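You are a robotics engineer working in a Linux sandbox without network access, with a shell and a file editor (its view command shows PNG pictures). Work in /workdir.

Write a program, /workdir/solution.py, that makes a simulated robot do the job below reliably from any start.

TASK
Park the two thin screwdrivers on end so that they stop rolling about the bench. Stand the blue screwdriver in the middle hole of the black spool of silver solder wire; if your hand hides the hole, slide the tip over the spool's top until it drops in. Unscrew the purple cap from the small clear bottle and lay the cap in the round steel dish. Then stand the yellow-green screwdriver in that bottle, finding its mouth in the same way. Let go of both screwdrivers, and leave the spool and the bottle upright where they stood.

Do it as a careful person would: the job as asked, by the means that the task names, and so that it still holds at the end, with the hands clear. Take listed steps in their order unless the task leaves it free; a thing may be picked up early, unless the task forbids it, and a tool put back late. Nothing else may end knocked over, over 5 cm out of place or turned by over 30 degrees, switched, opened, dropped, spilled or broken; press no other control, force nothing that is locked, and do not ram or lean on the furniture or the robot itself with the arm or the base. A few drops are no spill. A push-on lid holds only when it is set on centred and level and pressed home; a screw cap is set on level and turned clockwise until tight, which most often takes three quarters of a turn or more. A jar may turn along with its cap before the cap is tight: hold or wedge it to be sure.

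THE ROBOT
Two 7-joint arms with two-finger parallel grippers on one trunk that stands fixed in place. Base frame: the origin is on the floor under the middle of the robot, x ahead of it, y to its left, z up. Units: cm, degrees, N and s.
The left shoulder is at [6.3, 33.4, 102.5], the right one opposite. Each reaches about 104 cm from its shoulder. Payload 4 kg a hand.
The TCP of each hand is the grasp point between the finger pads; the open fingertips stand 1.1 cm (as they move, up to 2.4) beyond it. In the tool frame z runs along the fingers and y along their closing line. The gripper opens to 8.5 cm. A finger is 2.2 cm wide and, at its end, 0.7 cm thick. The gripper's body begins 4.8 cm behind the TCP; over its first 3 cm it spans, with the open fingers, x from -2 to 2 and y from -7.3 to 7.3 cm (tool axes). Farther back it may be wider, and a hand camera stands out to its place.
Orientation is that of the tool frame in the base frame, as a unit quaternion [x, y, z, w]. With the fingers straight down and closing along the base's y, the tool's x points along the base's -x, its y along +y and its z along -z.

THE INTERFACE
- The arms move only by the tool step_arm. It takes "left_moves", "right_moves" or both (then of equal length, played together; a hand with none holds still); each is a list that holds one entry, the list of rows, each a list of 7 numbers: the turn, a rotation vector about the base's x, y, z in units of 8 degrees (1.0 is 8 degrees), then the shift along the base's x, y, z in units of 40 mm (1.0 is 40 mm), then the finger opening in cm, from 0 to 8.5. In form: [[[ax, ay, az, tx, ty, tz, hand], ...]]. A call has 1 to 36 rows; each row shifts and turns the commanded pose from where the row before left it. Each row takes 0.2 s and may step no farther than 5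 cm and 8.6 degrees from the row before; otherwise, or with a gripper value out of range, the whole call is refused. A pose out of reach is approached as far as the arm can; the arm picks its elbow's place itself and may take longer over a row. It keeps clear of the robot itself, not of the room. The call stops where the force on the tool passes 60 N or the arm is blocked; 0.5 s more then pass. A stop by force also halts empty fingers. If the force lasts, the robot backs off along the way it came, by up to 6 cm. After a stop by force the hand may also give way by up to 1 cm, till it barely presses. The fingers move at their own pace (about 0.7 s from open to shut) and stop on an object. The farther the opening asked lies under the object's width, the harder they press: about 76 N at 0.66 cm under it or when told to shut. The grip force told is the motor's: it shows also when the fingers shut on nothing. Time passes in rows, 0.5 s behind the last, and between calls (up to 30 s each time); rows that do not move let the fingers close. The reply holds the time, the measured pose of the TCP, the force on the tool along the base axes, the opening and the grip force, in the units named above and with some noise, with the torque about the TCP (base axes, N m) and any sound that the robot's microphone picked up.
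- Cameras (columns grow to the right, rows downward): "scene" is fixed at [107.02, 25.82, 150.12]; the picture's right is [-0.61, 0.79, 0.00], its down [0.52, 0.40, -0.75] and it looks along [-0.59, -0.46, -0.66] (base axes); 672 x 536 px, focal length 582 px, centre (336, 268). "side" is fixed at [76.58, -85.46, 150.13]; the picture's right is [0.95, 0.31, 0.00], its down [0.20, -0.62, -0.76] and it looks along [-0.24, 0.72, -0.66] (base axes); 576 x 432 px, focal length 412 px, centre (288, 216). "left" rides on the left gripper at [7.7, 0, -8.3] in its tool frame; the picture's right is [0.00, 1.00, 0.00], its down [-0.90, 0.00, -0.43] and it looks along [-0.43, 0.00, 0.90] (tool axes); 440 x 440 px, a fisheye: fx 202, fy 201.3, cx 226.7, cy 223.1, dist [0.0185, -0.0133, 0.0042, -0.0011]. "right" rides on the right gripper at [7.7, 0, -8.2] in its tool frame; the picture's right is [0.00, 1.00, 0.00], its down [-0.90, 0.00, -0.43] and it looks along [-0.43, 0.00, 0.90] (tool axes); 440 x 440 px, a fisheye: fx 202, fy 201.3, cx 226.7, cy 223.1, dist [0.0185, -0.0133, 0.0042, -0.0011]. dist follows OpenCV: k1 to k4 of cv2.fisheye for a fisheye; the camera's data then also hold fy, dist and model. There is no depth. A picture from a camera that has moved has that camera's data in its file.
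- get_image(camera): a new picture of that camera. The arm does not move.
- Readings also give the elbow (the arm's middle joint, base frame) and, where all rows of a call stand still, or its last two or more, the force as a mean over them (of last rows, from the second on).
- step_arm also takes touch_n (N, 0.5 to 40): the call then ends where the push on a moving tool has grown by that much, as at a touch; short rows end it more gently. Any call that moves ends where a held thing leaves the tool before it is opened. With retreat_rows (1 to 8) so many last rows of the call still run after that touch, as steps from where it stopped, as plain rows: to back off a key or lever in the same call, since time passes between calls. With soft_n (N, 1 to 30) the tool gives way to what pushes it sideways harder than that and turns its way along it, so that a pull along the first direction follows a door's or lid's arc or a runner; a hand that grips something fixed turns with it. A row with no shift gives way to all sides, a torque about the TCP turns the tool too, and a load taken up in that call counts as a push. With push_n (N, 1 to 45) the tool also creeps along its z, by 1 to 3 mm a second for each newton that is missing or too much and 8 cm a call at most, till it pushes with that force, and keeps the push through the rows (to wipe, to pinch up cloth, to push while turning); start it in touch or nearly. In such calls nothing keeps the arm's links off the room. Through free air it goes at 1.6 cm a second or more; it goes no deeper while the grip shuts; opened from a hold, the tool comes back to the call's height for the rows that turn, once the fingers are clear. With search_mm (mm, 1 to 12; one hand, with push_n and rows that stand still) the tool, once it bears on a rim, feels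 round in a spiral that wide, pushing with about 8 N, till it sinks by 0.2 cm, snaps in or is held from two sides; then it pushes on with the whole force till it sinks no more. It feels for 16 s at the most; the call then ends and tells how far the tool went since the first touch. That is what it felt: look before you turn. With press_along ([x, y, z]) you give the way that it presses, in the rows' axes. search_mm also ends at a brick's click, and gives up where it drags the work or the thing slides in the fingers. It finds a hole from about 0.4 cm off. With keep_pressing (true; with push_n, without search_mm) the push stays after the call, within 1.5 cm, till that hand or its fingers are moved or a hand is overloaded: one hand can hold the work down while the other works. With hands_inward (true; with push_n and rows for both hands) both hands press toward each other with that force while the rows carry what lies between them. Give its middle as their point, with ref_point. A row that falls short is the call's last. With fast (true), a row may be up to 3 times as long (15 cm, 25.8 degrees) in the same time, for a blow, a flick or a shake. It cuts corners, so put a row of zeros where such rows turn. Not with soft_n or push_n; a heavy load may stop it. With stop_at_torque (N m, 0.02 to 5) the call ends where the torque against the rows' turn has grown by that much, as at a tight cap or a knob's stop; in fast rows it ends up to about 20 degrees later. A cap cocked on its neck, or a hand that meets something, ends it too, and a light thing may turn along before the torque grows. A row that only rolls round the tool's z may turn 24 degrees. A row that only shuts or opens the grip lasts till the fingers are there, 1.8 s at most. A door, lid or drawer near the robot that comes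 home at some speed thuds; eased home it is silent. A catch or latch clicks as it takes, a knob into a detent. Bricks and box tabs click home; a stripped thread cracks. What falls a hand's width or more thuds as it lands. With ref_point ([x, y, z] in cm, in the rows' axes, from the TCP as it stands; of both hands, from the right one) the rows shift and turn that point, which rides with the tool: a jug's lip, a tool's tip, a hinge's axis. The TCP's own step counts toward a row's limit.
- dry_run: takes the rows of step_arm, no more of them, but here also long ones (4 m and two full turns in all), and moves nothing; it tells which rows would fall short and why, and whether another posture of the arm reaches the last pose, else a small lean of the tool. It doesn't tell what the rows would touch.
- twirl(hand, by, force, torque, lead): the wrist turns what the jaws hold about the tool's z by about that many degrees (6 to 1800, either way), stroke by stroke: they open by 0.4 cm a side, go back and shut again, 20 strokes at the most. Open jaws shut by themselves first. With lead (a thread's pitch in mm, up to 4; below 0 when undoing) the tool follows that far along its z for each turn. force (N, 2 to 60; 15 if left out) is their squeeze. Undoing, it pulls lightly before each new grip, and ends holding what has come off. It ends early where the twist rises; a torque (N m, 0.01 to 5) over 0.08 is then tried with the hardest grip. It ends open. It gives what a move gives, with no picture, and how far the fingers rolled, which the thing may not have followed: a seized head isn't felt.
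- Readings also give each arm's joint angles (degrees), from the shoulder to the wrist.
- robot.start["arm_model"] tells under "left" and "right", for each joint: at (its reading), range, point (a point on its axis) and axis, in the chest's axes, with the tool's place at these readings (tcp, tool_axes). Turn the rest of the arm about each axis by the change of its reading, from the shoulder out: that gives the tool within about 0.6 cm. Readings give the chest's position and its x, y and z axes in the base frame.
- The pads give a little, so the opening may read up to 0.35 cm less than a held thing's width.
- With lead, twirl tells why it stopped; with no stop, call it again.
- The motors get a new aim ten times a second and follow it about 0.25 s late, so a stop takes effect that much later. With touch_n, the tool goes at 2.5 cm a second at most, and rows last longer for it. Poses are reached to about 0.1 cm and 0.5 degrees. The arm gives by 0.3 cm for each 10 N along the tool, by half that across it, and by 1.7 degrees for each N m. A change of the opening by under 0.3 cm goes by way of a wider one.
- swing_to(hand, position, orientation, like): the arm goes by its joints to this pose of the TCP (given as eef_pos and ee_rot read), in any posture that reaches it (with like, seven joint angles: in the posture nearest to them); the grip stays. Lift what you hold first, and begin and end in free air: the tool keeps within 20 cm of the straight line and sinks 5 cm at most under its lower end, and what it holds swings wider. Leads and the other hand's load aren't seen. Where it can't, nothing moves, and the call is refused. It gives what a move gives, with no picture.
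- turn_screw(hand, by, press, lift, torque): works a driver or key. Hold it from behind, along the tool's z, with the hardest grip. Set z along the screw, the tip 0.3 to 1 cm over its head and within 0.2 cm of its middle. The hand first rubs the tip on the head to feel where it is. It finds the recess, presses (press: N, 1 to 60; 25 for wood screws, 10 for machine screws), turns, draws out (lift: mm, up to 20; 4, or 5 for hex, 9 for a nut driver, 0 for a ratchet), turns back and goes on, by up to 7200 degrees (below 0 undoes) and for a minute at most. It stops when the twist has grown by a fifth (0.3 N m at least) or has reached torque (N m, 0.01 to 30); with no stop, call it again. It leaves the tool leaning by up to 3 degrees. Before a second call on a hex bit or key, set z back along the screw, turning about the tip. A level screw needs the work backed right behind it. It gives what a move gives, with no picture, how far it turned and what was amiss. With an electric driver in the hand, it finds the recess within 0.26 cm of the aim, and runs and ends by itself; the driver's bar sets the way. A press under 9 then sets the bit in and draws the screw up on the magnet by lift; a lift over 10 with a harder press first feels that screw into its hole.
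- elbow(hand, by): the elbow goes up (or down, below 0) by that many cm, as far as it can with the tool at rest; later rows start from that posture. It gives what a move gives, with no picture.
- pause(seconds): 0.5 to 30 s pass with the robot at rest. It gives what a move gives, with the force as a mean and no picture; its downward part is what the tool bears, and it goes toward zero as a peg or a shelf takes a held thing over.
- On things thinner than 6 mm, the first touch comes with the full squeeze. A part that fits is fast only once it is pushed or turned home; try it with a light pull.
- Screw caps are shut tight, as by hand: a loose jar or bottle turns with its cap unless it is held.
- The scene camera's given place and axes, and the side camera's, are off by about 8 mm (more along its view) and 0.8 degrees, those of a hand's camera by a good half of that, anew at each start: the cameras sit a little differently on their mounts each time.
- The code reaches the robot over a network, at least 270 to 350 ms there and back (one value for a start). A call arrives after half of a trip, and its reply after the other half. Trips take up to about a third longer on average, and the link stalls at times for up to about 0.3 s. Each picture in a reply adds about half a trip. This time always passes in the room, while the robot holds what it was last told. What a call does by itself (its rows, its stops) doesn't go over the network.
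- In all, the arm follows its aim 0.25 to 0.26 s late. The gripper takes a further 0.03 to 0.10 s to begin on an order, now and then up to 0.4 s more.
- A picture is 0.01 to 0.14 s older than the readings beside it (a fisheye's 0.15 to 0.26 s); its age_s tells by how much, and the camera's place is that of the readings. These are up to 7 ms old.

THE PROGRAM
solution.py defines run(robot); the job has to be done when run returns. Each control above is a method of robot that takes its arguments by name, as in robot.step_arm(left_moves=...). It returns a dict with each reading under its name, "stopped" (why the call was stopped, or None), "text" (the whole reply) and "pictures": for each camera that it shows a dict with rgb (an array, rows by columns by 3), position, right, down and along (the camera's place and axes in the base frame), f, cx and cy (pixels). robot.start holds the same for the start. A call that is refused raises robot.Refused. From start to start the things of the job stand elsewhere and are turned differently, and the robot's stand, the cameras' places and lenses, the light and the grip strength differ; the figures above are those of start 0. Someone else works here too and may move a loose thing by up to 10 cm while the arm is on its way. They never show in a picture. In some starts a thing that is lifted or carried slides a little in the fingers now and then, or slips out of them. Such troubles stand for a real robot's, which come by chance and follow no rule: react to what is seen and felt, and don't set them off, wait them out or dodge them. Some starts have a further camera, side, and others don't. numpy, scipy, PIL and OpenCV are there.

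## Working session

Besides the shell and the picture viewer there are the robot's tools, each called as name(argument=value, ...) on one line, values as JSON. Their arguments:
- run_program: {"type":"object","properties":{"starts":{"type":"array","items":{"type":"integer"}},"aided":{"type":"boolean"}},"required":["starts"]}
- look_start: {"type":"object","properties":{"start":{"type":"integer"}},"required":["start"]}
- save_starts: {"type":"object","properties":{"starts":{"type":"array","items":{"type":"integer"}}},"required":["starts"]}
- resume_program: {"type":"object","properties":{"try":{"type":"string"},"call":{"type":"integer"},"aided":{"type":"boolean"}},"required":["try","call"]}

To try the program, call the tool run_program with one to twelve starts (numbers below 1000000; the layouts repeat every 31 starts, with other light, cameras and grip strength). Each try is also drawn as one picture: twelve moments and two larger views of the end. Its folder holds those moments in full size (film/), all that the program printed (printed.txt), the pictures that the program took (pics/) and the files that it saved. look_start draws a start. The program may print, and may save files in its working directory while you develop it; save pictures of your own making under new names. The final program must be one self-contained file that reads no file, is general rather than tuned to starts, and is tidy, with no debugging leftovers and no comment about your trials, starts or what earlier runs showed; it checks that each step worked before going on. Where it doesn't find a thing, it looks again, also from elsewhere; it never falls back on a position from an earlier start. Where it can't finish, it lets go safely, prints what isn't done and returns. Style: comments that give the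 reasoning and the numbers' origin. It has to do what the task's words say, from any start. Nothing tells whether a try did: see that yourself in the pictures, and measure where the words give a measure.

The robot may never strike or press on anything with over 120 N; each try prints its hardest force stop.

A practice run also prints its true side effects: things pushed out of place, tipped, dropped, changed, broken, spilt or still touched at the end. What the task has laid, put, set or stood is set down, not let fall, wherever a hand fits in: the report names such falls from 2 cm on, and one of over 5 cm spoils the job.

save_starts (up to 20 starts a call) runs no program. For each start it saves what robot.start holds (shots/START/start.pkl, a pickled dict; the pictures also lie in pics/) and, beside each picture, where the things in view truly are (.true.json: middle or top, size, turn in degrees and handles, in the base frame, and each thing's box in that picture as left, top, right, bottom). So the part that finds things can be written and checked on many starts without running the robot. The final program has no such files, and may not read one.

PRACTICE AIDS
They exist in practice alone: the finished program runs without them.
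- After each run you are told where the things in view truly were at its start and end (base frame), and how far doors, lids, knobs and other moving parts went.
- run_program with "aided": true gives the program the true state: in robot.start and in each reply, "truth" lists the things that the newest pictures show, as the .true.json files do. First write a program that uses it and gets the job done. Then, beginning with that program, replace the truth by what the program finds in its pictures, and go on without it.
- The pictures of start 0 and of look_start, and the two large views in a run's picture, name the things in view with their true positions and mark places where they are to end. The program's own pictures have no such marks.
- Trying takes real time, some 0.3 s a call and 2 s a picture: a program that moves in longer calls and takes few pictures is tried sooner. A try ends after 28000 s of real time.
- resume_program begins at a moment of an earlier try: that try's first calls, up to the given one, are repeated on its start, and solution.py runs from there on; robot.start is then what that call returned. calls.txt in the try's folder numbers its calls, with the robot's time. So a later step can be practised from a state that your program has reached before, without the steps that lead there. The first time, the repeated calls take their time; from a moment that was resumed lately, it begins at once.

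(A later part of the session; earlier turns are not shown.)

```bash
cd /workdir && cat src/20_arm.py src/30_camera.py
```

```text
# ------------------------------------------------------------------------------- the arms and hands

class Pose(namedtuple("Pose", "p r")):
    """Place and axes of a TCP; both may carry a leading axis for many poses at once."""

    def points(self, local):
        return self.p[..., None, :] + np.asarray(local, float) @ np.swapaxes(self.r, -1, -2)

    def point(self, local):
        return self.p + self.r @ np.asarray(local, float)

    def shifted(self, by):
        return Pose(self.p + by, self.r)

    def backed(self, distance):
        return Pose(self.p - distance * self.r[..., 2], self.r)

    def swung(self, turn, pivot):
        return Pose(pivot + turn @ (self.p - pivot), turn @ self.r)

    def pick(self, index):
        return Pose(self.p[index], self.r[index])


def joined(poses):
    """One path from single poses and paths."""
    return Pose(np.concatenate([pose.p.reshape(-1, 3) for pose in poses]),
                np.concatenate([pose.r.reshape(-1, 3, 3) for pose in poses]))


def paced(path, step, turn):
    """The same path in even steps of at most `step` cm and `turn` degrees."""
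    turns = turn_between(path.r[:-1], path.r[1:])
    shifts = np.diff(path.p, axis=0)
    effort = np.append(0, np.cumsum(np.maximum(norm(shifts) / step, norm(turns) / turn) + 1e-6))
    at = np.interp(np.linspace(0, effort[-1], int(np.ceil(effort[-1])) + 1), effort, np.arange(len(effort)))
    leg = np.minimum(at.astype(int), len(turns) - 1)
    share = (at - leg)[:, None]
    return Pose(path.p[leg] + share * shifts[leg], turned(share * turns[leg]) @ path.r[leg])


def legs(path, most):
    """A path cut into even parts of at most so many steps."""
    steps = len(path.p) - 1
    ends = np.linspace(0, steps, int(np.ceil(steps / most)) + 1).round().astype(int)
    return [path.pick(slice(first, last + 1)) for first, last in zip(ends[:-1], ends[1:])]


def nearest_on(path, pose):
    fine = paced(path, 0.02, 0.2)
    return fine.pick(np.argmin(norm(fine.p - pose.p) + norm(turn_between(fine.r, pose.r)) / 10))


def pose_with(r, local, world):
    """The pose with axes r that puts a point given in tool axes at a point of the room."""
    return Pose(world - (r @ np.asarray(local, float)[..., None])[..., 0], r)


HALF_TURN = np.diag([-1.0, -1.0, 1.0])
CAMERA_IN_TOOL = np.array([7.7, 0.0, -8.25])
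CAMERA_AXES_IN_TOOL = np.array([[0, 1, 0], [-0.9026, 0, -0.4304], [-0.4304, 0, 0.9026]]).T
OPEN = 8.5
FINGER_HALF_WIDTH, FINGER_THICKNESS = 1.1, 0.7


def leaning(azimuth, lean, spin=0.0, roll=0.0):
    """Tool axes for fingers that point down, then `lean` toward `azimuth`.

    With spin 0 they close level and the camera is on the upper side, with 180 on the lower side.
    `roll` tips the whole hand about the level line along the azimuth.
    """
    return rot_z(azimuth) @ rot_x(roll) @ rot_y(180 - np.asarray(lean)) @ HALF_TURN @ rot_z(spin)


def fingertip_reach(gap):
    """The fingers swing on 5.7 cm links: their tips stand 1.1 cm beyond the TCP when open, 2.4 shut."""
    return np.sqrt(5.7 ** 2 - (gap / 2 - 0.6) ** 2) - 3.3


def gripper_boxes(gap):
    """Corners of the parts that the hand's own camera sees, in tool axes, about 0.2 cm oversize."""
    tip, half = fingertip_reach(gap), gap / 2
    boxes = [list(itertools.product((-2.2, 2.2), (-4, 0, 4), (-6.5, -4.6)))]
    for side in (-1, 1):
        inner = side * (half - 0.15)
        boxes.append(list(itertools.product((-1.3, 1.3), (inner, side * (half + 1.5)), (tip - 4, tip + 0.2))))
        boxes.append(list(itertools.product((-2, 2), (inner, side * (half + 3.2)), [tip - 3.7]))
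                     + list(itertools.product((-2.2, 2.2), (side * 0.5, side * 7.3), [-6.2])))
    return [np.array(box, float) for box in boxes]


def hand_balls(gap):
    """The hand as balls (x, y, z, radius) in tool axes, from the data sheet and pictures of it.

    The first FINGER_BALLS of them are the fingers.
    """
    tip, half = fingertip_reach(gap), gap / 2
    fingers = [(0, side * (half + 0.55), tip - back, 1.15) for back in (0.9, 2.6) for side in (-1, 1)]
    links = [ball for side in (-1, 1)
             for ball in ((0, side * (half + 1.5), tip - 5.4, 1.9), (0, side * 4.7, -6.9, 2.3))]
    camera = [(8.0, 0, -9.5, 2.1), (5.0, 0, -11.3, 1.5), (5.9, 2.5, -14.4, 2.5), (5.9, -2.5, -14.4, 2.5)]
    body = [(0, 0, -7.4, 2.6), (-3.8, 0, -9.2, 2.2), (-3.8, 0, -10.8, 2.2)]
    wrist = [(0, 0, z, 4.1) for z in (-12.0, -15.5, -19.0, -23.0)] + [(0, 0, z, 5.0) for z in (-27.0, -31.0)]
    return np.array(fingers + links + camera + body + wrist, float)


FINGER_BALLS = 4


class Arm:
    """An arm's geometry.

    All is planned with the elbow straight up (joint 3 at zero), which has a closed-form inverse.
    """

    def __init__(self, model, chest):
        joints = np.array([*model["point"], model["tcp"]]) + chest
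        self.side = np.sign(joints[0, 1] - chest[1])  # the right arm is the left one's mirror image
        self.shoulder = at_height(joints[0], joints[1, 2])
        self.upper, self.fore, self.hand = norm(joints[3::2] - joints[1:-1:2])
        self.limits = np.array(model["range"])[:, 1]
        self.stretch = self.upper + self.fore - 0.5  # keeps the elbow bent by 13 degrees

    def wrist(self, pose):
        return pose.p - self.hand * pose.r[..., 2]

    def _upper_arm(self, wrist):
        """Heading, shoulder pitch and elbow bend that bring the wrist to a point."""
        w = wrist - self.shoulder
        d = norm(w)
        bend = np.arccos(np.clip((d * d - self.upper ** 2 - self.fore ** 2) / (2 * self.upper * self.fore), -1, 1))
        pitch = np.arccos(w[..., 2] / d) - np.arctan2(self.fore * np.sin(bend), self.upper + self.fore * np.cos(bend))
        return np.degrees(np.arctan2(w[..., 1], w[..., 0])), np.degrees(pitch), np.degrees(bend)

    def forearm_axes(self, wrist):
        yaw, pitch, bend = self._upper_arm(wrist)
        return rot_z(yaw) @ rot_y(pitch + bend)

    def elbow(self, pose):
        wrist = self.wrist(pose)
        return wrist - self.fore * self.forearm_axes(wrist)[..., 2]

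    def tool_axes(self, wrist, wrist_joints):
        a, b, c = np.moveaxis(wrist_joints, -1, 0)
        return self.forearm_axes(wrist) @ rot_z(self.side * a) @ rot_y(b) @ rot_z(self.side * c) @ HALF_TURN

    def joints(self, pose):
        wrist = self.wrist(pose)
        yaw, pitch, bend = self._upper_arm(wrist)
        m = np.swapaxes(self.forearm_axes(wrist), -1, -2) @ pose.r @ HALF_TURN
        return np.stack([-self.side * yaw, pitch, 0 * yaw, bend,
                         self.side * np.degrees(np.arctan2(m[..., 1, 2], m[..., 0, 2])),
                         np.degrees(np.arccos(np.clip(m[..., 2, 2], -1, 1))),
                         self.side * np.degrees(np.arctan2(m[..., 2, 1], -m[..., 2, 0]))], -1)

    def slack(self, pose):
        """How far a pose lies inside the arm's range, in cm of stretch or tens of degrees.

        The wrist stays bent by 20 degrees or more, since it flips over when it goes straight.
        """
        q = np.abs(self.joints(pose))
        to_limits = (self.limits - 5 - q).min(-1)
        return np.minimum(self.stretch - norm(self.wrist(pose) - self.shoulder),
                          np.minimum(to_limits, q[..., 5] - 20) / 10)

    def drawn_in(self, pose):
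        """Shift poses toward the shoulder as far as needed for the arm to reach them."""
        w = self.wrist(pose) - self.shoulder
        return pose.shifted(-unit(w) * np.maximum(norm(w) - self.stretch + 0.05, 0)[..., None])

    def balls(self, pose, gap, load=None, elbow=None):
        """Centres and radii of the balls that cover the hand, its load, the forearm and upper arm."""
        local = hand_balls(gap) if load is None else np.vstack([hand_balls(gap), load])
        wrist, elbow = self.wrist(pose), self.elbow(pose) if elbow is None else elbow
        limb = [wrist + share * (elbow - wrist) for share in (0.2, 0.4, 0.6, 0.8, 1.0)]
        limb += [elbow + share * (self.shoulder - elbow) for share in (0.2, 0.4)]
        centres = np.concatenate([pose.points(local[:, :3]), np.stack(limb, -2)], -2)
        return centres, np.append(local[:, 3], [5, 5.5, 6, 7, 8, 7, 7])


def rod_in_room(pose, held):
    return Rod(pose.point(held.butt), pose.r @ held.axis)


def rod_balls(driver, held):
    return np.array([[*(held.butt + along * held.axis), 0.5] for along in np.linspace(0.5, driver.length - 0.5, 9)])


def pooled(ball_sets):
    return tuple(np.concatenate(part) for part in zip(*ball_sets))


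def ball_gap(a, b):
    """The least distance between two sets of balls; the first may hold many poses."""
    return (norm(a[0][..., :, None, :] - b[0]) - a[1][:, None] - b[1]).min((-1, -2))


class Room:
    """What must not be hit: the bench, and the things on it as posts (x, y, radius, top).

    `whim` is how many points the planners may take off at random, so that a retry goes another way.
    """

    def __init__(self, bench, things, whim=0.0):
        self.bench, self.things, self.whim = bench, dict(things), whim
        posts = [(0.0, 0.0, 8.0, 200.0)]  # the robot's mast
        for name, place in self.things.items():
            posts += self._posts(name, place)
        self.posts = np.array(posts)

    def without(self, *names):
        return Room(self.bench, {name: place for name, place in self.things.items() if name not in names}, self.whim)

    def _posts(self, name, place):
        if isinstance(name, Driver):
            points = place.butt + np.linspace(0.3, name.length, 10)[:, None] * place.axis
            return [(x, y, 0.7, z + 0.6) for x, y, z in points]
        if name == "dish":
            return [(*(place + radius * level(a))[:2], 0.5, self.bench + height) for a in range(0, 360, 15)
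                    for radius, height in ((DISH_RADIUS - 0.2, DISH_HEIGHT), (DISH_RADIUS - 1.1, DISH_HEIGHT / 2))]
        if name == "bottle":
            return [(*place[:2], BOTTLE_RADIUS, self.bench + 9.0), (*place[:2], CAP_RADIUS, self.bench + CAP_TOP)]
        if name == "cap":
            return [(*place[:2], 2.1, self.bench + 2 * CAP_RADIUS)]  # it may lie on its side
        return [(*place[:2], SPOOL_RADIUS, self.bench + SPOOL_HEIGHT)]

    def distance(self, points):
        """From points to the nearest post."""
        aside = np.hypot(points[..., None, 0] - self.posts[:, 0], points[..., None, 1] - self.posts[:, 1])
        aside -= self.posts[:, 2]
        above = points[..., None, 2] - self.posts[:, 3]
        outside = np.hypot(np.maximum(aside, 0), np.maximum(above, 0))
        return (outside + np.minimum(np.maximum(aside, above), 0)).min(-1)

    def clearance(self, balls, fingers_on_bench=False):
        centres, radii = balls
        floor = (centres[..., 2] - radii - self.bench)[..., FINGER_BALLS * fingers_on_bench:]
        return np.minimum((self.distance(centres) - radii).min(-1), floor.min(-1))


# ----------------------------------------------------------------------------------------- cameras

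class View:
    """One picture with its camera.

    `errors` holds each camera's mounting error once it is known. `gap` is the opening of the camera's
    own hand, and `balls` cover the parts of the robot that may stand in the picture.
    """

    def __init__(self, name, picture, errors, gap, balls):
        self.name, self.errors, self.cues = name, errors, {}
        self.rgb = np.asarray(picture["rgb"])[..., :3].astype(np.float32)
        self.given_origin = np.array(picture["position"], float)
        axes = np.column_stack([picture["right"], picture["down"], picture["along"]])
        self.given_axes = Rotation.from_matrix(axes).as_matrix()
        self.focal = np.array([picture["f"], picture.get("fy", picture["f"])], float)
        self.centre = np.array([picture["cx"], picture["cy"]], float)
        self.fisheye = picture.get("model") == "fisheye"
        self.dist = np.array(picture.get("dist", np.zeros(4)), float)
        self.free = self._free_sight(gap, balls)

    def frame(self, error=None):
        """The camera's place and axes, corrected by a shift (cm) and a turn (degrees) in its own axes."""
        error = self.errors.get(self.name, np.zeros(6)) if error is None else error
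        return self.given_origin + self.given_axes @ error[:3], self.given_axes @ turned(error[3:])

    @property
    def origin(self):
        return self.frame()[0]

    def _bend(self, theta):
        k, t2 = self.dist, theta * theta
        return 1 + t2 * (k[0] + t2 * (k[1] + t2 * (k[2] + t2 * k[3])))

    def _pixels(self, local):
        if self.fisheye:
            r = np.hypot(local[..., 0], local[..., 1]) + 1e-9
            theta = np.minimum(np.arctan2(r, local[..., 2]), 1.5)
            scale = theta * self._bend(theta) / r
        else:
            scale = 1 / np.maximum(local[..., 2], 1e-3)
        return self.centre + self.focal * local[..., :2] * scale[..., None]

    def project(self, points):
        origin, axes = self.frame()
        return self._pixels((points - origin) @ axes)

    def local_rays(self, pixels):
        xy = (pixels - self.centre) / self.focal
        if not self.fisheye:
            return unit(np.concatenate([xy, np.ones_like(xy[..., :1])], -1))
        bent = norm(xy)[..., None] + 1e-9
        theta = bent
        for _ in range(5):
            theta = bent / self._bend(theta)
        return np.concatenate([xy / bent * np.sin(theta), np.cos(theta)], -1)

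    def pixel_size(self, points):
        return norm(points - self.origin) / self.focal[0]

    def _free_sight(self, gap, balls):
        """How far each pixel sees before it meets the robot; zero where it shows nothing of use."""
        free = np.zeros(self.rgb.shape[:2], np.float32)
        free[2:-2, 2:-2] = np.inf
        origin, axes = self.frame()
        local = (balls[0] - origin) @ axes
        for k in np.argsort(-norm(local)):
            if local[k, 2] > balls[1][k] / 2:
                outline = self._pixels(local[k] + balls[1][k] * CIRCLE[:, :2] @ square_to(local[k]))
                cv2.fillConvexPoly(free, np.clip(outline, -9999, 9999).astype(np.int32), float(norm(local[k])))
        if self.name in HANDS:
            rows, cols = np.indices(free.shape)
            free[np.hypot(cols - self.centre[0], rows - self.centre[1]) > 1.08 * self.focal[0]] = 0  # image circle
            free[rows > self.centre[1] + 0.7 * self.focal[1]] = 0  # the gripper's body
            for box in gripper_boxes(gap):
                outline = self.project(self.given_origin + (box - CAMERA_IN_TOOL) @ CAMERA_AXES_IN_TOOL @ self.given_axes.T)
                cv2.fillConvexPoly(free, cv2.convexHull(outline.astype(np.int32)), 0)
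        return free

    def sample(self, points, image=None):
        """Values of an image (or the colours) at a 2-D array of points, and whether each is in sight."""
        uv = self.project(points).astype(np.float32)
        values = cv2.remap(self.rgb if image is None else image, uv, None, cv2.INTER_LINEAR)
        return values, cv2.remap(self.free, uv, None, cv2.INTER_NEAREST) > norm(points - self.origin)

    def read_colours(self, bench):
        """Work out how much each pixel looks like each material, from 0 to 1.

        The wood serves as the grey card against colour cast and exposure. The cues rise evenly from
        wood or grey to the full colour, since thin things blend with what lies behind them.
        """
        colours, seen = self.sample(level_grid(WORK_X, WORK_Y, bench, 2.0))
        wood = colours[seen & is_wood(colours)]
        gains = WOOD / np.median(wood, 0) if len(wood) > 30 else 1.0
        r, g, b = np.moveaxis(blur(self.rgb * gains, 0.7), -1, 0)
        total = r + g + b + 40  # the offset keeps the grain of dark pixels from counting as colour
        cues = {"blue": np.interp((b - np.maximum(r, g)) / total, (-0.17, -0.02, 0.06), (0, 0.35, 1)),
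                "green": ((g - (r + b) / 2) / total + 0.017) / 0.06,
                "purple": np.minimum(0.4 * r + 0.6 * b - g, 1.5 * (r - g)) / total / 0.08,
                "grey": (0.18 - (r - b) / total) / 0.14,
                "light": np.log((g + 15) / 15) / 3.2}
        self.cues = {name: np.clip(cue, 0, 1).astype(np.float32) for name, cue in cues.items()}
        return self


WOOD = np.array([160.0, 117.0, 88.0])  # the bench's median colour in a well exposed picture
CIRCLE = rot_z(np.arange(0, 360, 15))[..., 0]


def square_to(direction):
    """Two unit vectors square to a direction and to each other."""
    first = unit(np.cross(direction, [1e-3, 2e-3, 1.0]))
    return np.stack([first, np.cross(unit(direction), first)], -2)


def level_grid(x_range, y_range, z, step):
    """Points of a level plane; rows run along x and columns along y."""
    x, y = np.meshgrid(np.arange(*x_range, step), np.arange(*y_range, step), indexing="ij")
    return np.stack([x, y, np.full_like(x, z)], -1)


def meet_height(origin, rays, z):
    return origin + rays * ((z - origin[..., 2]) / rays[..., 2])[..., None]


def blur(image, sigma):
    return cv2.GaussianBlur(image.astype(np.float32), (0, 0), sigma)


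def peak_offset(before, at, after):
    """Where a parabola through three samples peaks, in samples from the middle one."""
    return 0.5 * (before - after) / np.minimum(before - 2 * at + after, -1e-9)


def is_wood(colours):
    """The bench is a warm brown: red well above blue, green between them."""
    r, g, b = np.moveaxis(colours, -1, 0)
    return (r > 1.3 * b) & (r > 1.08 * g) & (g > b) & (r > 45)


def grain_matches(views, z, search, step=0.15, half=14):
    """Find the same patches of wood grain in pairs of views, both laid flat on the plane at height z.

    Returns the two views' indices and the two rays in their cameras' axes for each match.
    """
    grid = level_grid(WORK_X, WORK_Y, z, step)
    span = int(search / step)
    flats = []
    for view in views:
        colours, seen = view.sample(grid)
        sight = grid - view.origin
        # A pixel's footprint grows with distance and slant; beyond 0.45 cm the grain is gone.
        sharp = norm(sight) ** 2 / np.abs(sight[..., 2]) / view.focal[0] < 0.45
        grey = np.log(colours.sum(-1) + 30)
        good = cv2.erode((seen & sharp & is_wood(blur(colours, 1.5))).astype(np.uint8),
                         np.ones((2 * half + 1,) * 2, np.uint8))
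        flats.append((blur(grey, 1.0) - blur(grey, 4.0), good > 0))
    edge = half + span
    spots = np.zeros(grid.shape[:2], bool)
    spots[edge:-edge:half + 4, edge:-edge:half + 4] = True
    first, second, rays_a, rays_b = [], [], [], []
    for a, b in itertools.combinations(range(len(views)), 2):
        shared = np.argwhere(spots & flats[a][1] & flats[b][1])
        pairs = []
        for i, j in shared[::max(1, len(shared) // 70)]:
            patch = flats[a][0][i - half:i + half + 1, j - half:j + half + 1]
            area = flats[b][0][i - edge:i + edge + 1, j - edge:j + edge + 1]
            fit = cv2.matchTemplate(area, patch, cv2.TM_CCOEFF_NORMED)
            u, v = np.unravel_index(fit.argmax(), fit.shape)
            if fit[u, v] > 0.6 and 0 < u < 2 * span and 0 < v < 2 * span:
                shift = [u - span + peak_offset(*fit[u - 1:u + 2, v]),
                         v - span + peak_offset(*fit[u, v - 1:v + 2]), 0]
                pairs.append((grid[i, j], grid[i, j] + step * np.array(shift)))
        if pairs:
            pairs = np.array(pairs)
            first += [a] * len(pairs)
            second += [b] * len(pairs)
            rays_a += list(views[a].local_rays(views[a].project(pairs[:, 0])))
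            rays_b += list(views[b].local_rays(views[b].project(pairs[:, 1])))
    return np.array(first, int), np.array(second, int), np.array(rays_a), np.array(rays_b)


def rough_height(views):
    """The bench's height to about 2 cm: of the usual heights, the one at which most of the grain matches."""
    return float(max(np.arange(64, 93, 2), key=lambda z: len(grain_matches(views, z, 2.5)[0])))


def calibrate(views, errors, z):
    """Fit each camera's mounting error and the bench's height so that all views agree on the grain.

    The hands' poses are exact, so views from differently turned hands pin the errors down.
    Fills `errors`; returns the height and the median disagreement that is left, both in cm.
    """
    names = sorted({view.name for view in views})
    # The data sheet's errors: 0.8 cm and 0.8 degrees for fixed cameras, a good half on a hand.
    spread = np.repeat([0.5 if name in HANDS else 0.9 for name in names], 6)
    x = np.append(np.concatenate([errors.get(name, np.zeros(6)) for name in names]), z)
    for search, tolerance in ((4.0, 0.3), (0.8, 0.05)):
        first, second, rays_a, rays_b = grain_matches(views, x[-1], search)
        if len(first) < 50:
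            raise Setback("too little of the bench is in sight to calibrate the cameras")

        def disagreement(x):
            frames = [view.frame(x[:-1].reshape(-1, 6)[names.index(view.name)]) for view in views]
            origins, axes = (np.array(part) for part in zip(*frames))
            a, b = (meet_height(origins[k], np.einsum("nij,nj->ni", axes[k], rays), x[-1])
                    for k, rays in ((first, rays_a), (second, rays_b)))
            return (a - b)[:, :2]

        def residuals(x):
            return np.concatenate([disagreement(x).ravel(), 0.03 * x[:-1] / spread])

        x = least_squares(residuals, x, loss="soft_l1", f_scale=tolerance, max_nfev=20).x
        x = least_squares(residuals, x, loss="cauchy", f_scale=tolerance, max_nfev=20).x
        errors.update(zip(names, x[:-1].reshape(-1, 6)))
    return float(x[-1]), float(np.median(norm(disagreement(x))))
```

```bash
cd /workdir && cat src/40_see.py
```

```text
# ---------------------------------------------------------------------------------- finding things
# A thing is found by its outline: pairs of points just inside and just outside of it, between which a
# colour cue has to drop. An outline function lists such pairs for many trial places at once, and the
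# place with the most contrast over all views wins. A score of 1 is full contrast all round.

# `share` is a group's part in the score, and `full` the drop of the cue that counts as full contrast.
Edges = namedtuple("Edges", "cue inside outside share full", defaults=(1.0,))
# A stray line or edge follows about a quarter of an outline. Where there is no other reason to
# expect the thing, twice that is asked for.
FOUND, CLEARLY = 0.3, 0.48


def contrast(views, outline, places):
    """The score of each trial place. Near views count most; a mostly hidden outline counts less."""
    total = weight = in_sight = 0.0
    for view in views:
        for edges in outline(places, view):
            inside, outside = np.broadcast_arrays(edges.inside, edges.outside)
            inside, outside = (points.reshape(len(places), -1, 3) for points in (inside, outside))
            (high, seen_in), (low, seen_out) = (view.sample(at, view.cues[edges.cue]) for at in (inside, outside))
            seen = (seen_in & seen_out) * edges.share / seen_in.shape[1]
            sharpness = 1 / (view.pixel_size(inside[:, 0]) ** 2 + 0.1 ** 2)
            total += sharpness * (seen * np.clip((high - low) / edges.full, -1, 1)).sum(1)
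            weight += sharpness * seen.sum(1)
            in_sight += seen.sum(1)
    return total / (weight + 1e-9) * np.minimum(in_sight / 0.6, 1)


def best_fit(views, outline, trials, steps, pull=0.0):
    """Climb from the best few trial places in steps that shrink to a sixteenth: (score, place).

    `pull` is the cost of each step away from zero; it settles what the views leave open.
    """
    def score(places):
        return contrast(views, outline, places) - pull * norm(places / steps)

    if not len(trials):
        return 0.0, None
    scores = np.concatenate([score(trials[k:k + 2000]) for k in range(0, len(trials), 2000)])
    moves = combinations(*[(0, -step, step) for step in steps]).T
    best = (-np.inf, None)
    for place in trials[np.argsort(-scores)[:3]]:
        for scale in (1, 1, 0.5, 0.5, 0.25, 0.25, 0.125, 0.0625):
            near = score(place + scale * moves)
            place = place + scale * moves[near.argmax()]
        if near.max() > best[0]:
            best = (float(near.max()), place)
    return best


def circle_edges(cue, centres, view, radius, sign, share, full=1.0):
    """A level circle with the cue high inside it (sign 1) or outside it (-1), at two widths of blur."""
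    reach = sign * (np.array([1.0, 1.8]) * view.pixel_size(centres)[:, None] + [0.03, 0.04 * radius])
    inside, outside = (centres[:, None, None] + r[..., None, None] * CIRCLE for r in (radius - reach, radius + reach))
    return Edges(cue, inside, outside, share, full)


def spool_outline(feet, view):
    """The pale ring on the spool's top: five times as bright as the black hub, nearly twice as the wood."""
    top = feet + SPOOL_HEIGHT * UP
    return [circle_edges("light", top, view, SPOOL_RING_INSIDE, -1, 0.7, 0.5),
            circle_edges("light", top, view, SPOOL_RADIUS, 1, 0.3, 0.18)]


def dish_outline(feet, view):
    """The rim: bare steel within it; without it the wood, seen straight or mirrored in the wall."""
    return [circle_edges("grey", feet + DISH_HEIGHT * UP, view, DISH_RADIUS, 1, 1.0, 0.8)]


def collar_outline(feet, view):
    """The open bottle is all but invisible, apart from its thin purple collar."""
    middle = (feet + COLLAR_HEIGHT * UP)[:, None]
    reach = 0.2 + 2 * view.pixel_size(middle)[..., None]
    return [Edges("purple", middle + COLLAR_RADIUS * CIRCLE, middle + (COLLAR_RADIUS + side * reach) * CIRCLE, 0.5, 0.7)
            for side in (-1, 1)]


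def purple_drum(middles, view, height):
    """The silhouette of an upright purple cylinder as wide as the cap."""
    outward = CIRCLE[:, :2] @ square_to(middles - view.origin)
    # The soft sign spreads some points along the straight sides.
    rim = middles[:, None] + CAP_RADIUS * unit(outward * [1, 1, 0]) + np.tanh(6 * outward * UP) * height / 2
    reach = view.pixel_size(middles)[:, None, None] * outward
    return [Edges("purple", rim - k * reach, rim + k * reach, 0.5) for k in (1.3, 3.0)]


def capped_outline(feet, view):
    """On the bottle, the cap and the collar below it make one purple drum."""
    height = CAP_TOP - COLLAR_HEIGHT
    return purple_drum(feet + (CAP_TOP - height / 2) * UP, view, height)


def cap_outline(feet, view):
    return purple_drum(feet + CAP_HEIGHT / 2 * UP, view, CAP_HEIGHT)


def rod_outline(driver, rods, view):
    """A screwdriver: the sides and ends of its coloured handle, its steel shaft, and its dark part."""
    def along(distances):
        return rods.butt[:, None, None] + np.asarray(distances, float)[:, None] * rods.axis[:, None, None]

    first, last = driver.colour_span
    middle = rods.butt + rods.axis * last / 2
    aside = unit(np.cross(rods.axis, middle - view.origin))[:, None, None] * np.array([-1, 1])[:, None, None]
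    blurred = (1.2 * view.pixel_size(middle) + 0.03)[:, None, None, None]
    handle = along(np.linspace(first + 0.6, last - 0.6, 11))
    shaft = along(np.linspace(last + 0.8, driver.length - 0.3, 4))
    insets = np.array([0.2, 0.5, 0.9])
    full = np.clip(driver.radius / (2.2 * view.pixel_size(middle)), 0.55, 1)[:, None]  # under 4.4 px wide it pales
    edges = [Edges(driver.colour, handle + aside * np.maximum(driver.radius - k * blurred, 0),
                   handle + aside * (driver.radius + k * blurred), 0.26, full) for k in (1.0, 2.5)]
    edges += [Edges(driver.colour, along(end + sign * insets), along(end - sign * insets), 0.13, full)
              for end, sign in ((first, 1), (last, -1))]
    dark = along(np.linspace(0.25, 0.75, 5) * driver.dark_end)
    return edges + [Edges("grey", shaft, shaft + aside * (0.2 + 2 * blurred), 0.1, 0.4),
                    Edges("light", dark + aside * (driver.radius + 2 * blurred), dark, 0.12, 0.2)]


def spots_with(views, cue, least, z, step, near):
    """The places (x, y) on a level plane where some view shows a cue: all over the bench, or `near` a point."""
    ranges = (WORK_X, WORK_Y) if near is None else [(at - NEARBY, at + NEARBY) for at in near[:2]]
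    grid = level_grid(*ranges, z, step)
    marks = [view.sample(grid, view.cues[cue]) for view in views]
    return grid[..., :2], np.any([seen & (values > least) for values, seen in marks], 0)


NEARBY = 13.0  # a thing may have been moved by 10 cm since it was last seen

# How to find each round thing: its outline, and the cue, radius and height of its most telling circle.
ROUND_THINGS = {"spool": (spool_outline, "grey", SPOOL_RADIUS - 0.45, SPOOL_HEIGHT),
                "dish": (dish_outline, "grey", DISH_RADIUS - 0.8, DISH_HEIGHT),
                "capped bottle": (capped_outline, "purple", CAP_RADIUS - 0.6, CAP_TOP - CAP_HEIGHT / 2),
                "open bottle": (collar_outline, "purple", COLLAR_RADIUS, COLLAR_HEIGHT),
                "cap": (cap_outline, "purple", CAP_RADIUS - 0.6, CAP_HEIGHT / 2)}


def find_round(name, views, bench, near=None):
    """A round thing that stands on the bench: (score, the middle of its foot)."""
    outline, cue, radius, height = ROUND_THINGS[name]
    step = 0.3 + 0.05 * radius
    spots, marked = spots_with(views, cue, 0.3, bench.z + height, step, near)
    cells = int(radius / step) + 1
    ring = np.abs(np.hypot(*np.mgrid[-cells:cells + 1, -cells:cells + 1]) - radius / step) < 0.6
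    likely = cv2.filter2D(marked.astype(np.float32), -1, ring / ring.sum()) > 0.3
    score, xy = best_fit(views, lambda xy, view: outline(at_height(xy, bench.z), view),
                         spots[likely & bench.holds(spots)], (step / 2, step / 2))
    return score, None if xy is None else at_height(xy, bench.z)


def find_lying(driver, views, bench, near=None):
    """A screwdriver that lies on the bench: (score, rod)."""
    def rods(places):
        axes = level(places[..., 2])
        return Rod(at_height(places, bench.z + driver.radius) - np.mean(driver.colour_span) * axes, axes)

    def outline(places, view):
        return rod_outline(driver, rods(places), view)

    step, trials = 0.35, []
    spots, marked = spots_with(views, driver.colour, 0.42, bench.z + driver.radius, step, near)
    x, y = np.mgrid[-10:11, -10:11]
    for angle in range(0, 180, 10):
        dx, dy, _ = level(angle)
        line = (np.abs(x * dy - y * dx) < 0.6) & (np.hypot(x, y) <= 10)
        # A thin line of colour: on the line, and not 1.5 cm to either side of it.
        beside = (np.abs(np.abs(x * dy - y * dx) - 1.5 / step) < 0.6) & (np.hypot(x, y) <= 10)
        ridge = cv2.filter2D(marked.astype(np.float32), -1, line / line.sum() - beside / beside.sum())
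        trials += [(*spot, angle) for spot in spots[(ridge > max(0.3, ridge.max() - 0.4)) & bench.holds(spots)]]
    score, place = best_fit(views, outline, np.array(trials), (0.2, 0.2, 3.0))
    if place is None:
        return score, None
    score, place = best_fit(views, outline, np.array([place, place + [0, 0, 180]]), (0.2, 0.2, 2.0))
    return score, rods(place)


def find_held(driver, views, pose, held):
    """A screwdriver in the hand: (score, rod in tool axes).

    Flat pads leave it three ways to slide: along itself, across, and turning about the grip.
    """
    grip = held.butt + driver.grip_at * held.axis
    across = np.cross(held.axis, [0, 1, 0])

    def rods(places):
        axes = rot_y(places[..., 2]) @ held.axis
        return Rod(grip + places[..., 1:2] * across + (places[..., :1] - driver.grip_at) * axes, axes)

    def outline(places, view):
        butts, axes = rods(places)
        return rod_outline(driver, Rod(pose.points(butts), axes @ pose.r.T), view)

    trials = combinations(np.arange(-3, 3.1, 0.5), (-0.4, 0, 0.4), np.arange(-45, 46, 3)).T
    score, place = best_fit(views, outline, trials, (0.25, 0.15, 1.5), pull=0.004)
    return score, rods(place)


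def find_standing(driver, views, foot):
    """A screwdriver with its tip on its holder's floor and passing through the hole: (score, rod)."""
    holder = driver.holder

    def rods(places):
        tips = foot + at_height(places[..., :2], HOLDER_FLOOR[holder])
        axes = unit(tips - foot - at_height(places[..., 2:4], HOLDER_HEIGHT[holder]))
        lift = np.clip(places[..., 4:], 0, 0.8)  # a leaning tip may ride up the wall
        return Rod(tips - (driver.length + lift) * axes, axes)

    def disc(radius):
        return np.vstack([[0, 0], 0.5 * radius * CIRCLE[::3, :2], radius * CIRCLE[:, :2]])

    trials = [(*tip, *top, 0.2) for tip in disc(HOLDER_INSIDE[holder]) for top in disc(HOLDER_BORE[holder])]
    score, place = best_fit(views, lambda places, view: rod_outline(driver, rods(places), view),
                            np.array(trials), (0.15, 0.15, 0.1, 0.1, 0.2))
    return score, rods(place)


class Bench:
    """The bench's height and its outline: the hull of the largest stretch of wood at that height."""

    STEP = 0.5

    def __init__(self, views, z):
        self.z = z
        self.grid = level_grid(WORK_X, WORK_Y, z, self.STEP)
        wood = cv2.morphologyEx(self._wood(views), cv2.MORPH_OPEN, np.ones((9, 9), np.uint8))
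        outlines, _ = cv2.findContours(wood, cv2.RETR_EXTERNAL, cv2.CHAIN_APPROX_SIMPLE)
        top = cv2.fillConvexPoly(np.zeros_like(wood), cv2.convexHull(max(outlines, key=cv2.contourArea)), 1)
        self.inset = self._depth(top) - self._depth(1 - top)

    def _wood(self, views):
        """Where most of the views that see a spot show wood there."""
        votes = sum(seen * np.sign(0.35 - grey) for grey, seen in (v.sample(self.grid, v.cues["grey"]) for v in views))
        return (votes > 0).astype(np.uint8)

    def _depth(self, mask):
        return cv2.distanceTransform(mask, cv2.DIST_L2, 5) * self.STEP

    def _lookup(self, chart, points):
        cells = np.round((points[..., :2] - self.grid[0, 0, :2]) / self.STEP).astype(int)
        return chart[tuple(np.moveaxis(np.clip(cells, 0, np.array(chart.shape) - 1), -1, 0))]

    def holds(self, points, margin=-1.0):
        """Whether points lie over the bench, `margin` inside its edge."""
        return self._lookup(self.inset, points) > margin

    def bare_spots(self, views, driver, rod):
        """A test for places to lay a screwdriver at: bare wood, or where it lies now, well inside the edge."""
        wood = self._wood(views)
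        wood[Room(self.z, {driver: rod}).distance(self.grid) < 1.5] = 1
        chart = np.minimum(self._depth(wood) - 2.0, self.inset - 5.0)
        return lambda points: self._lookup(chart, points) > 0
```

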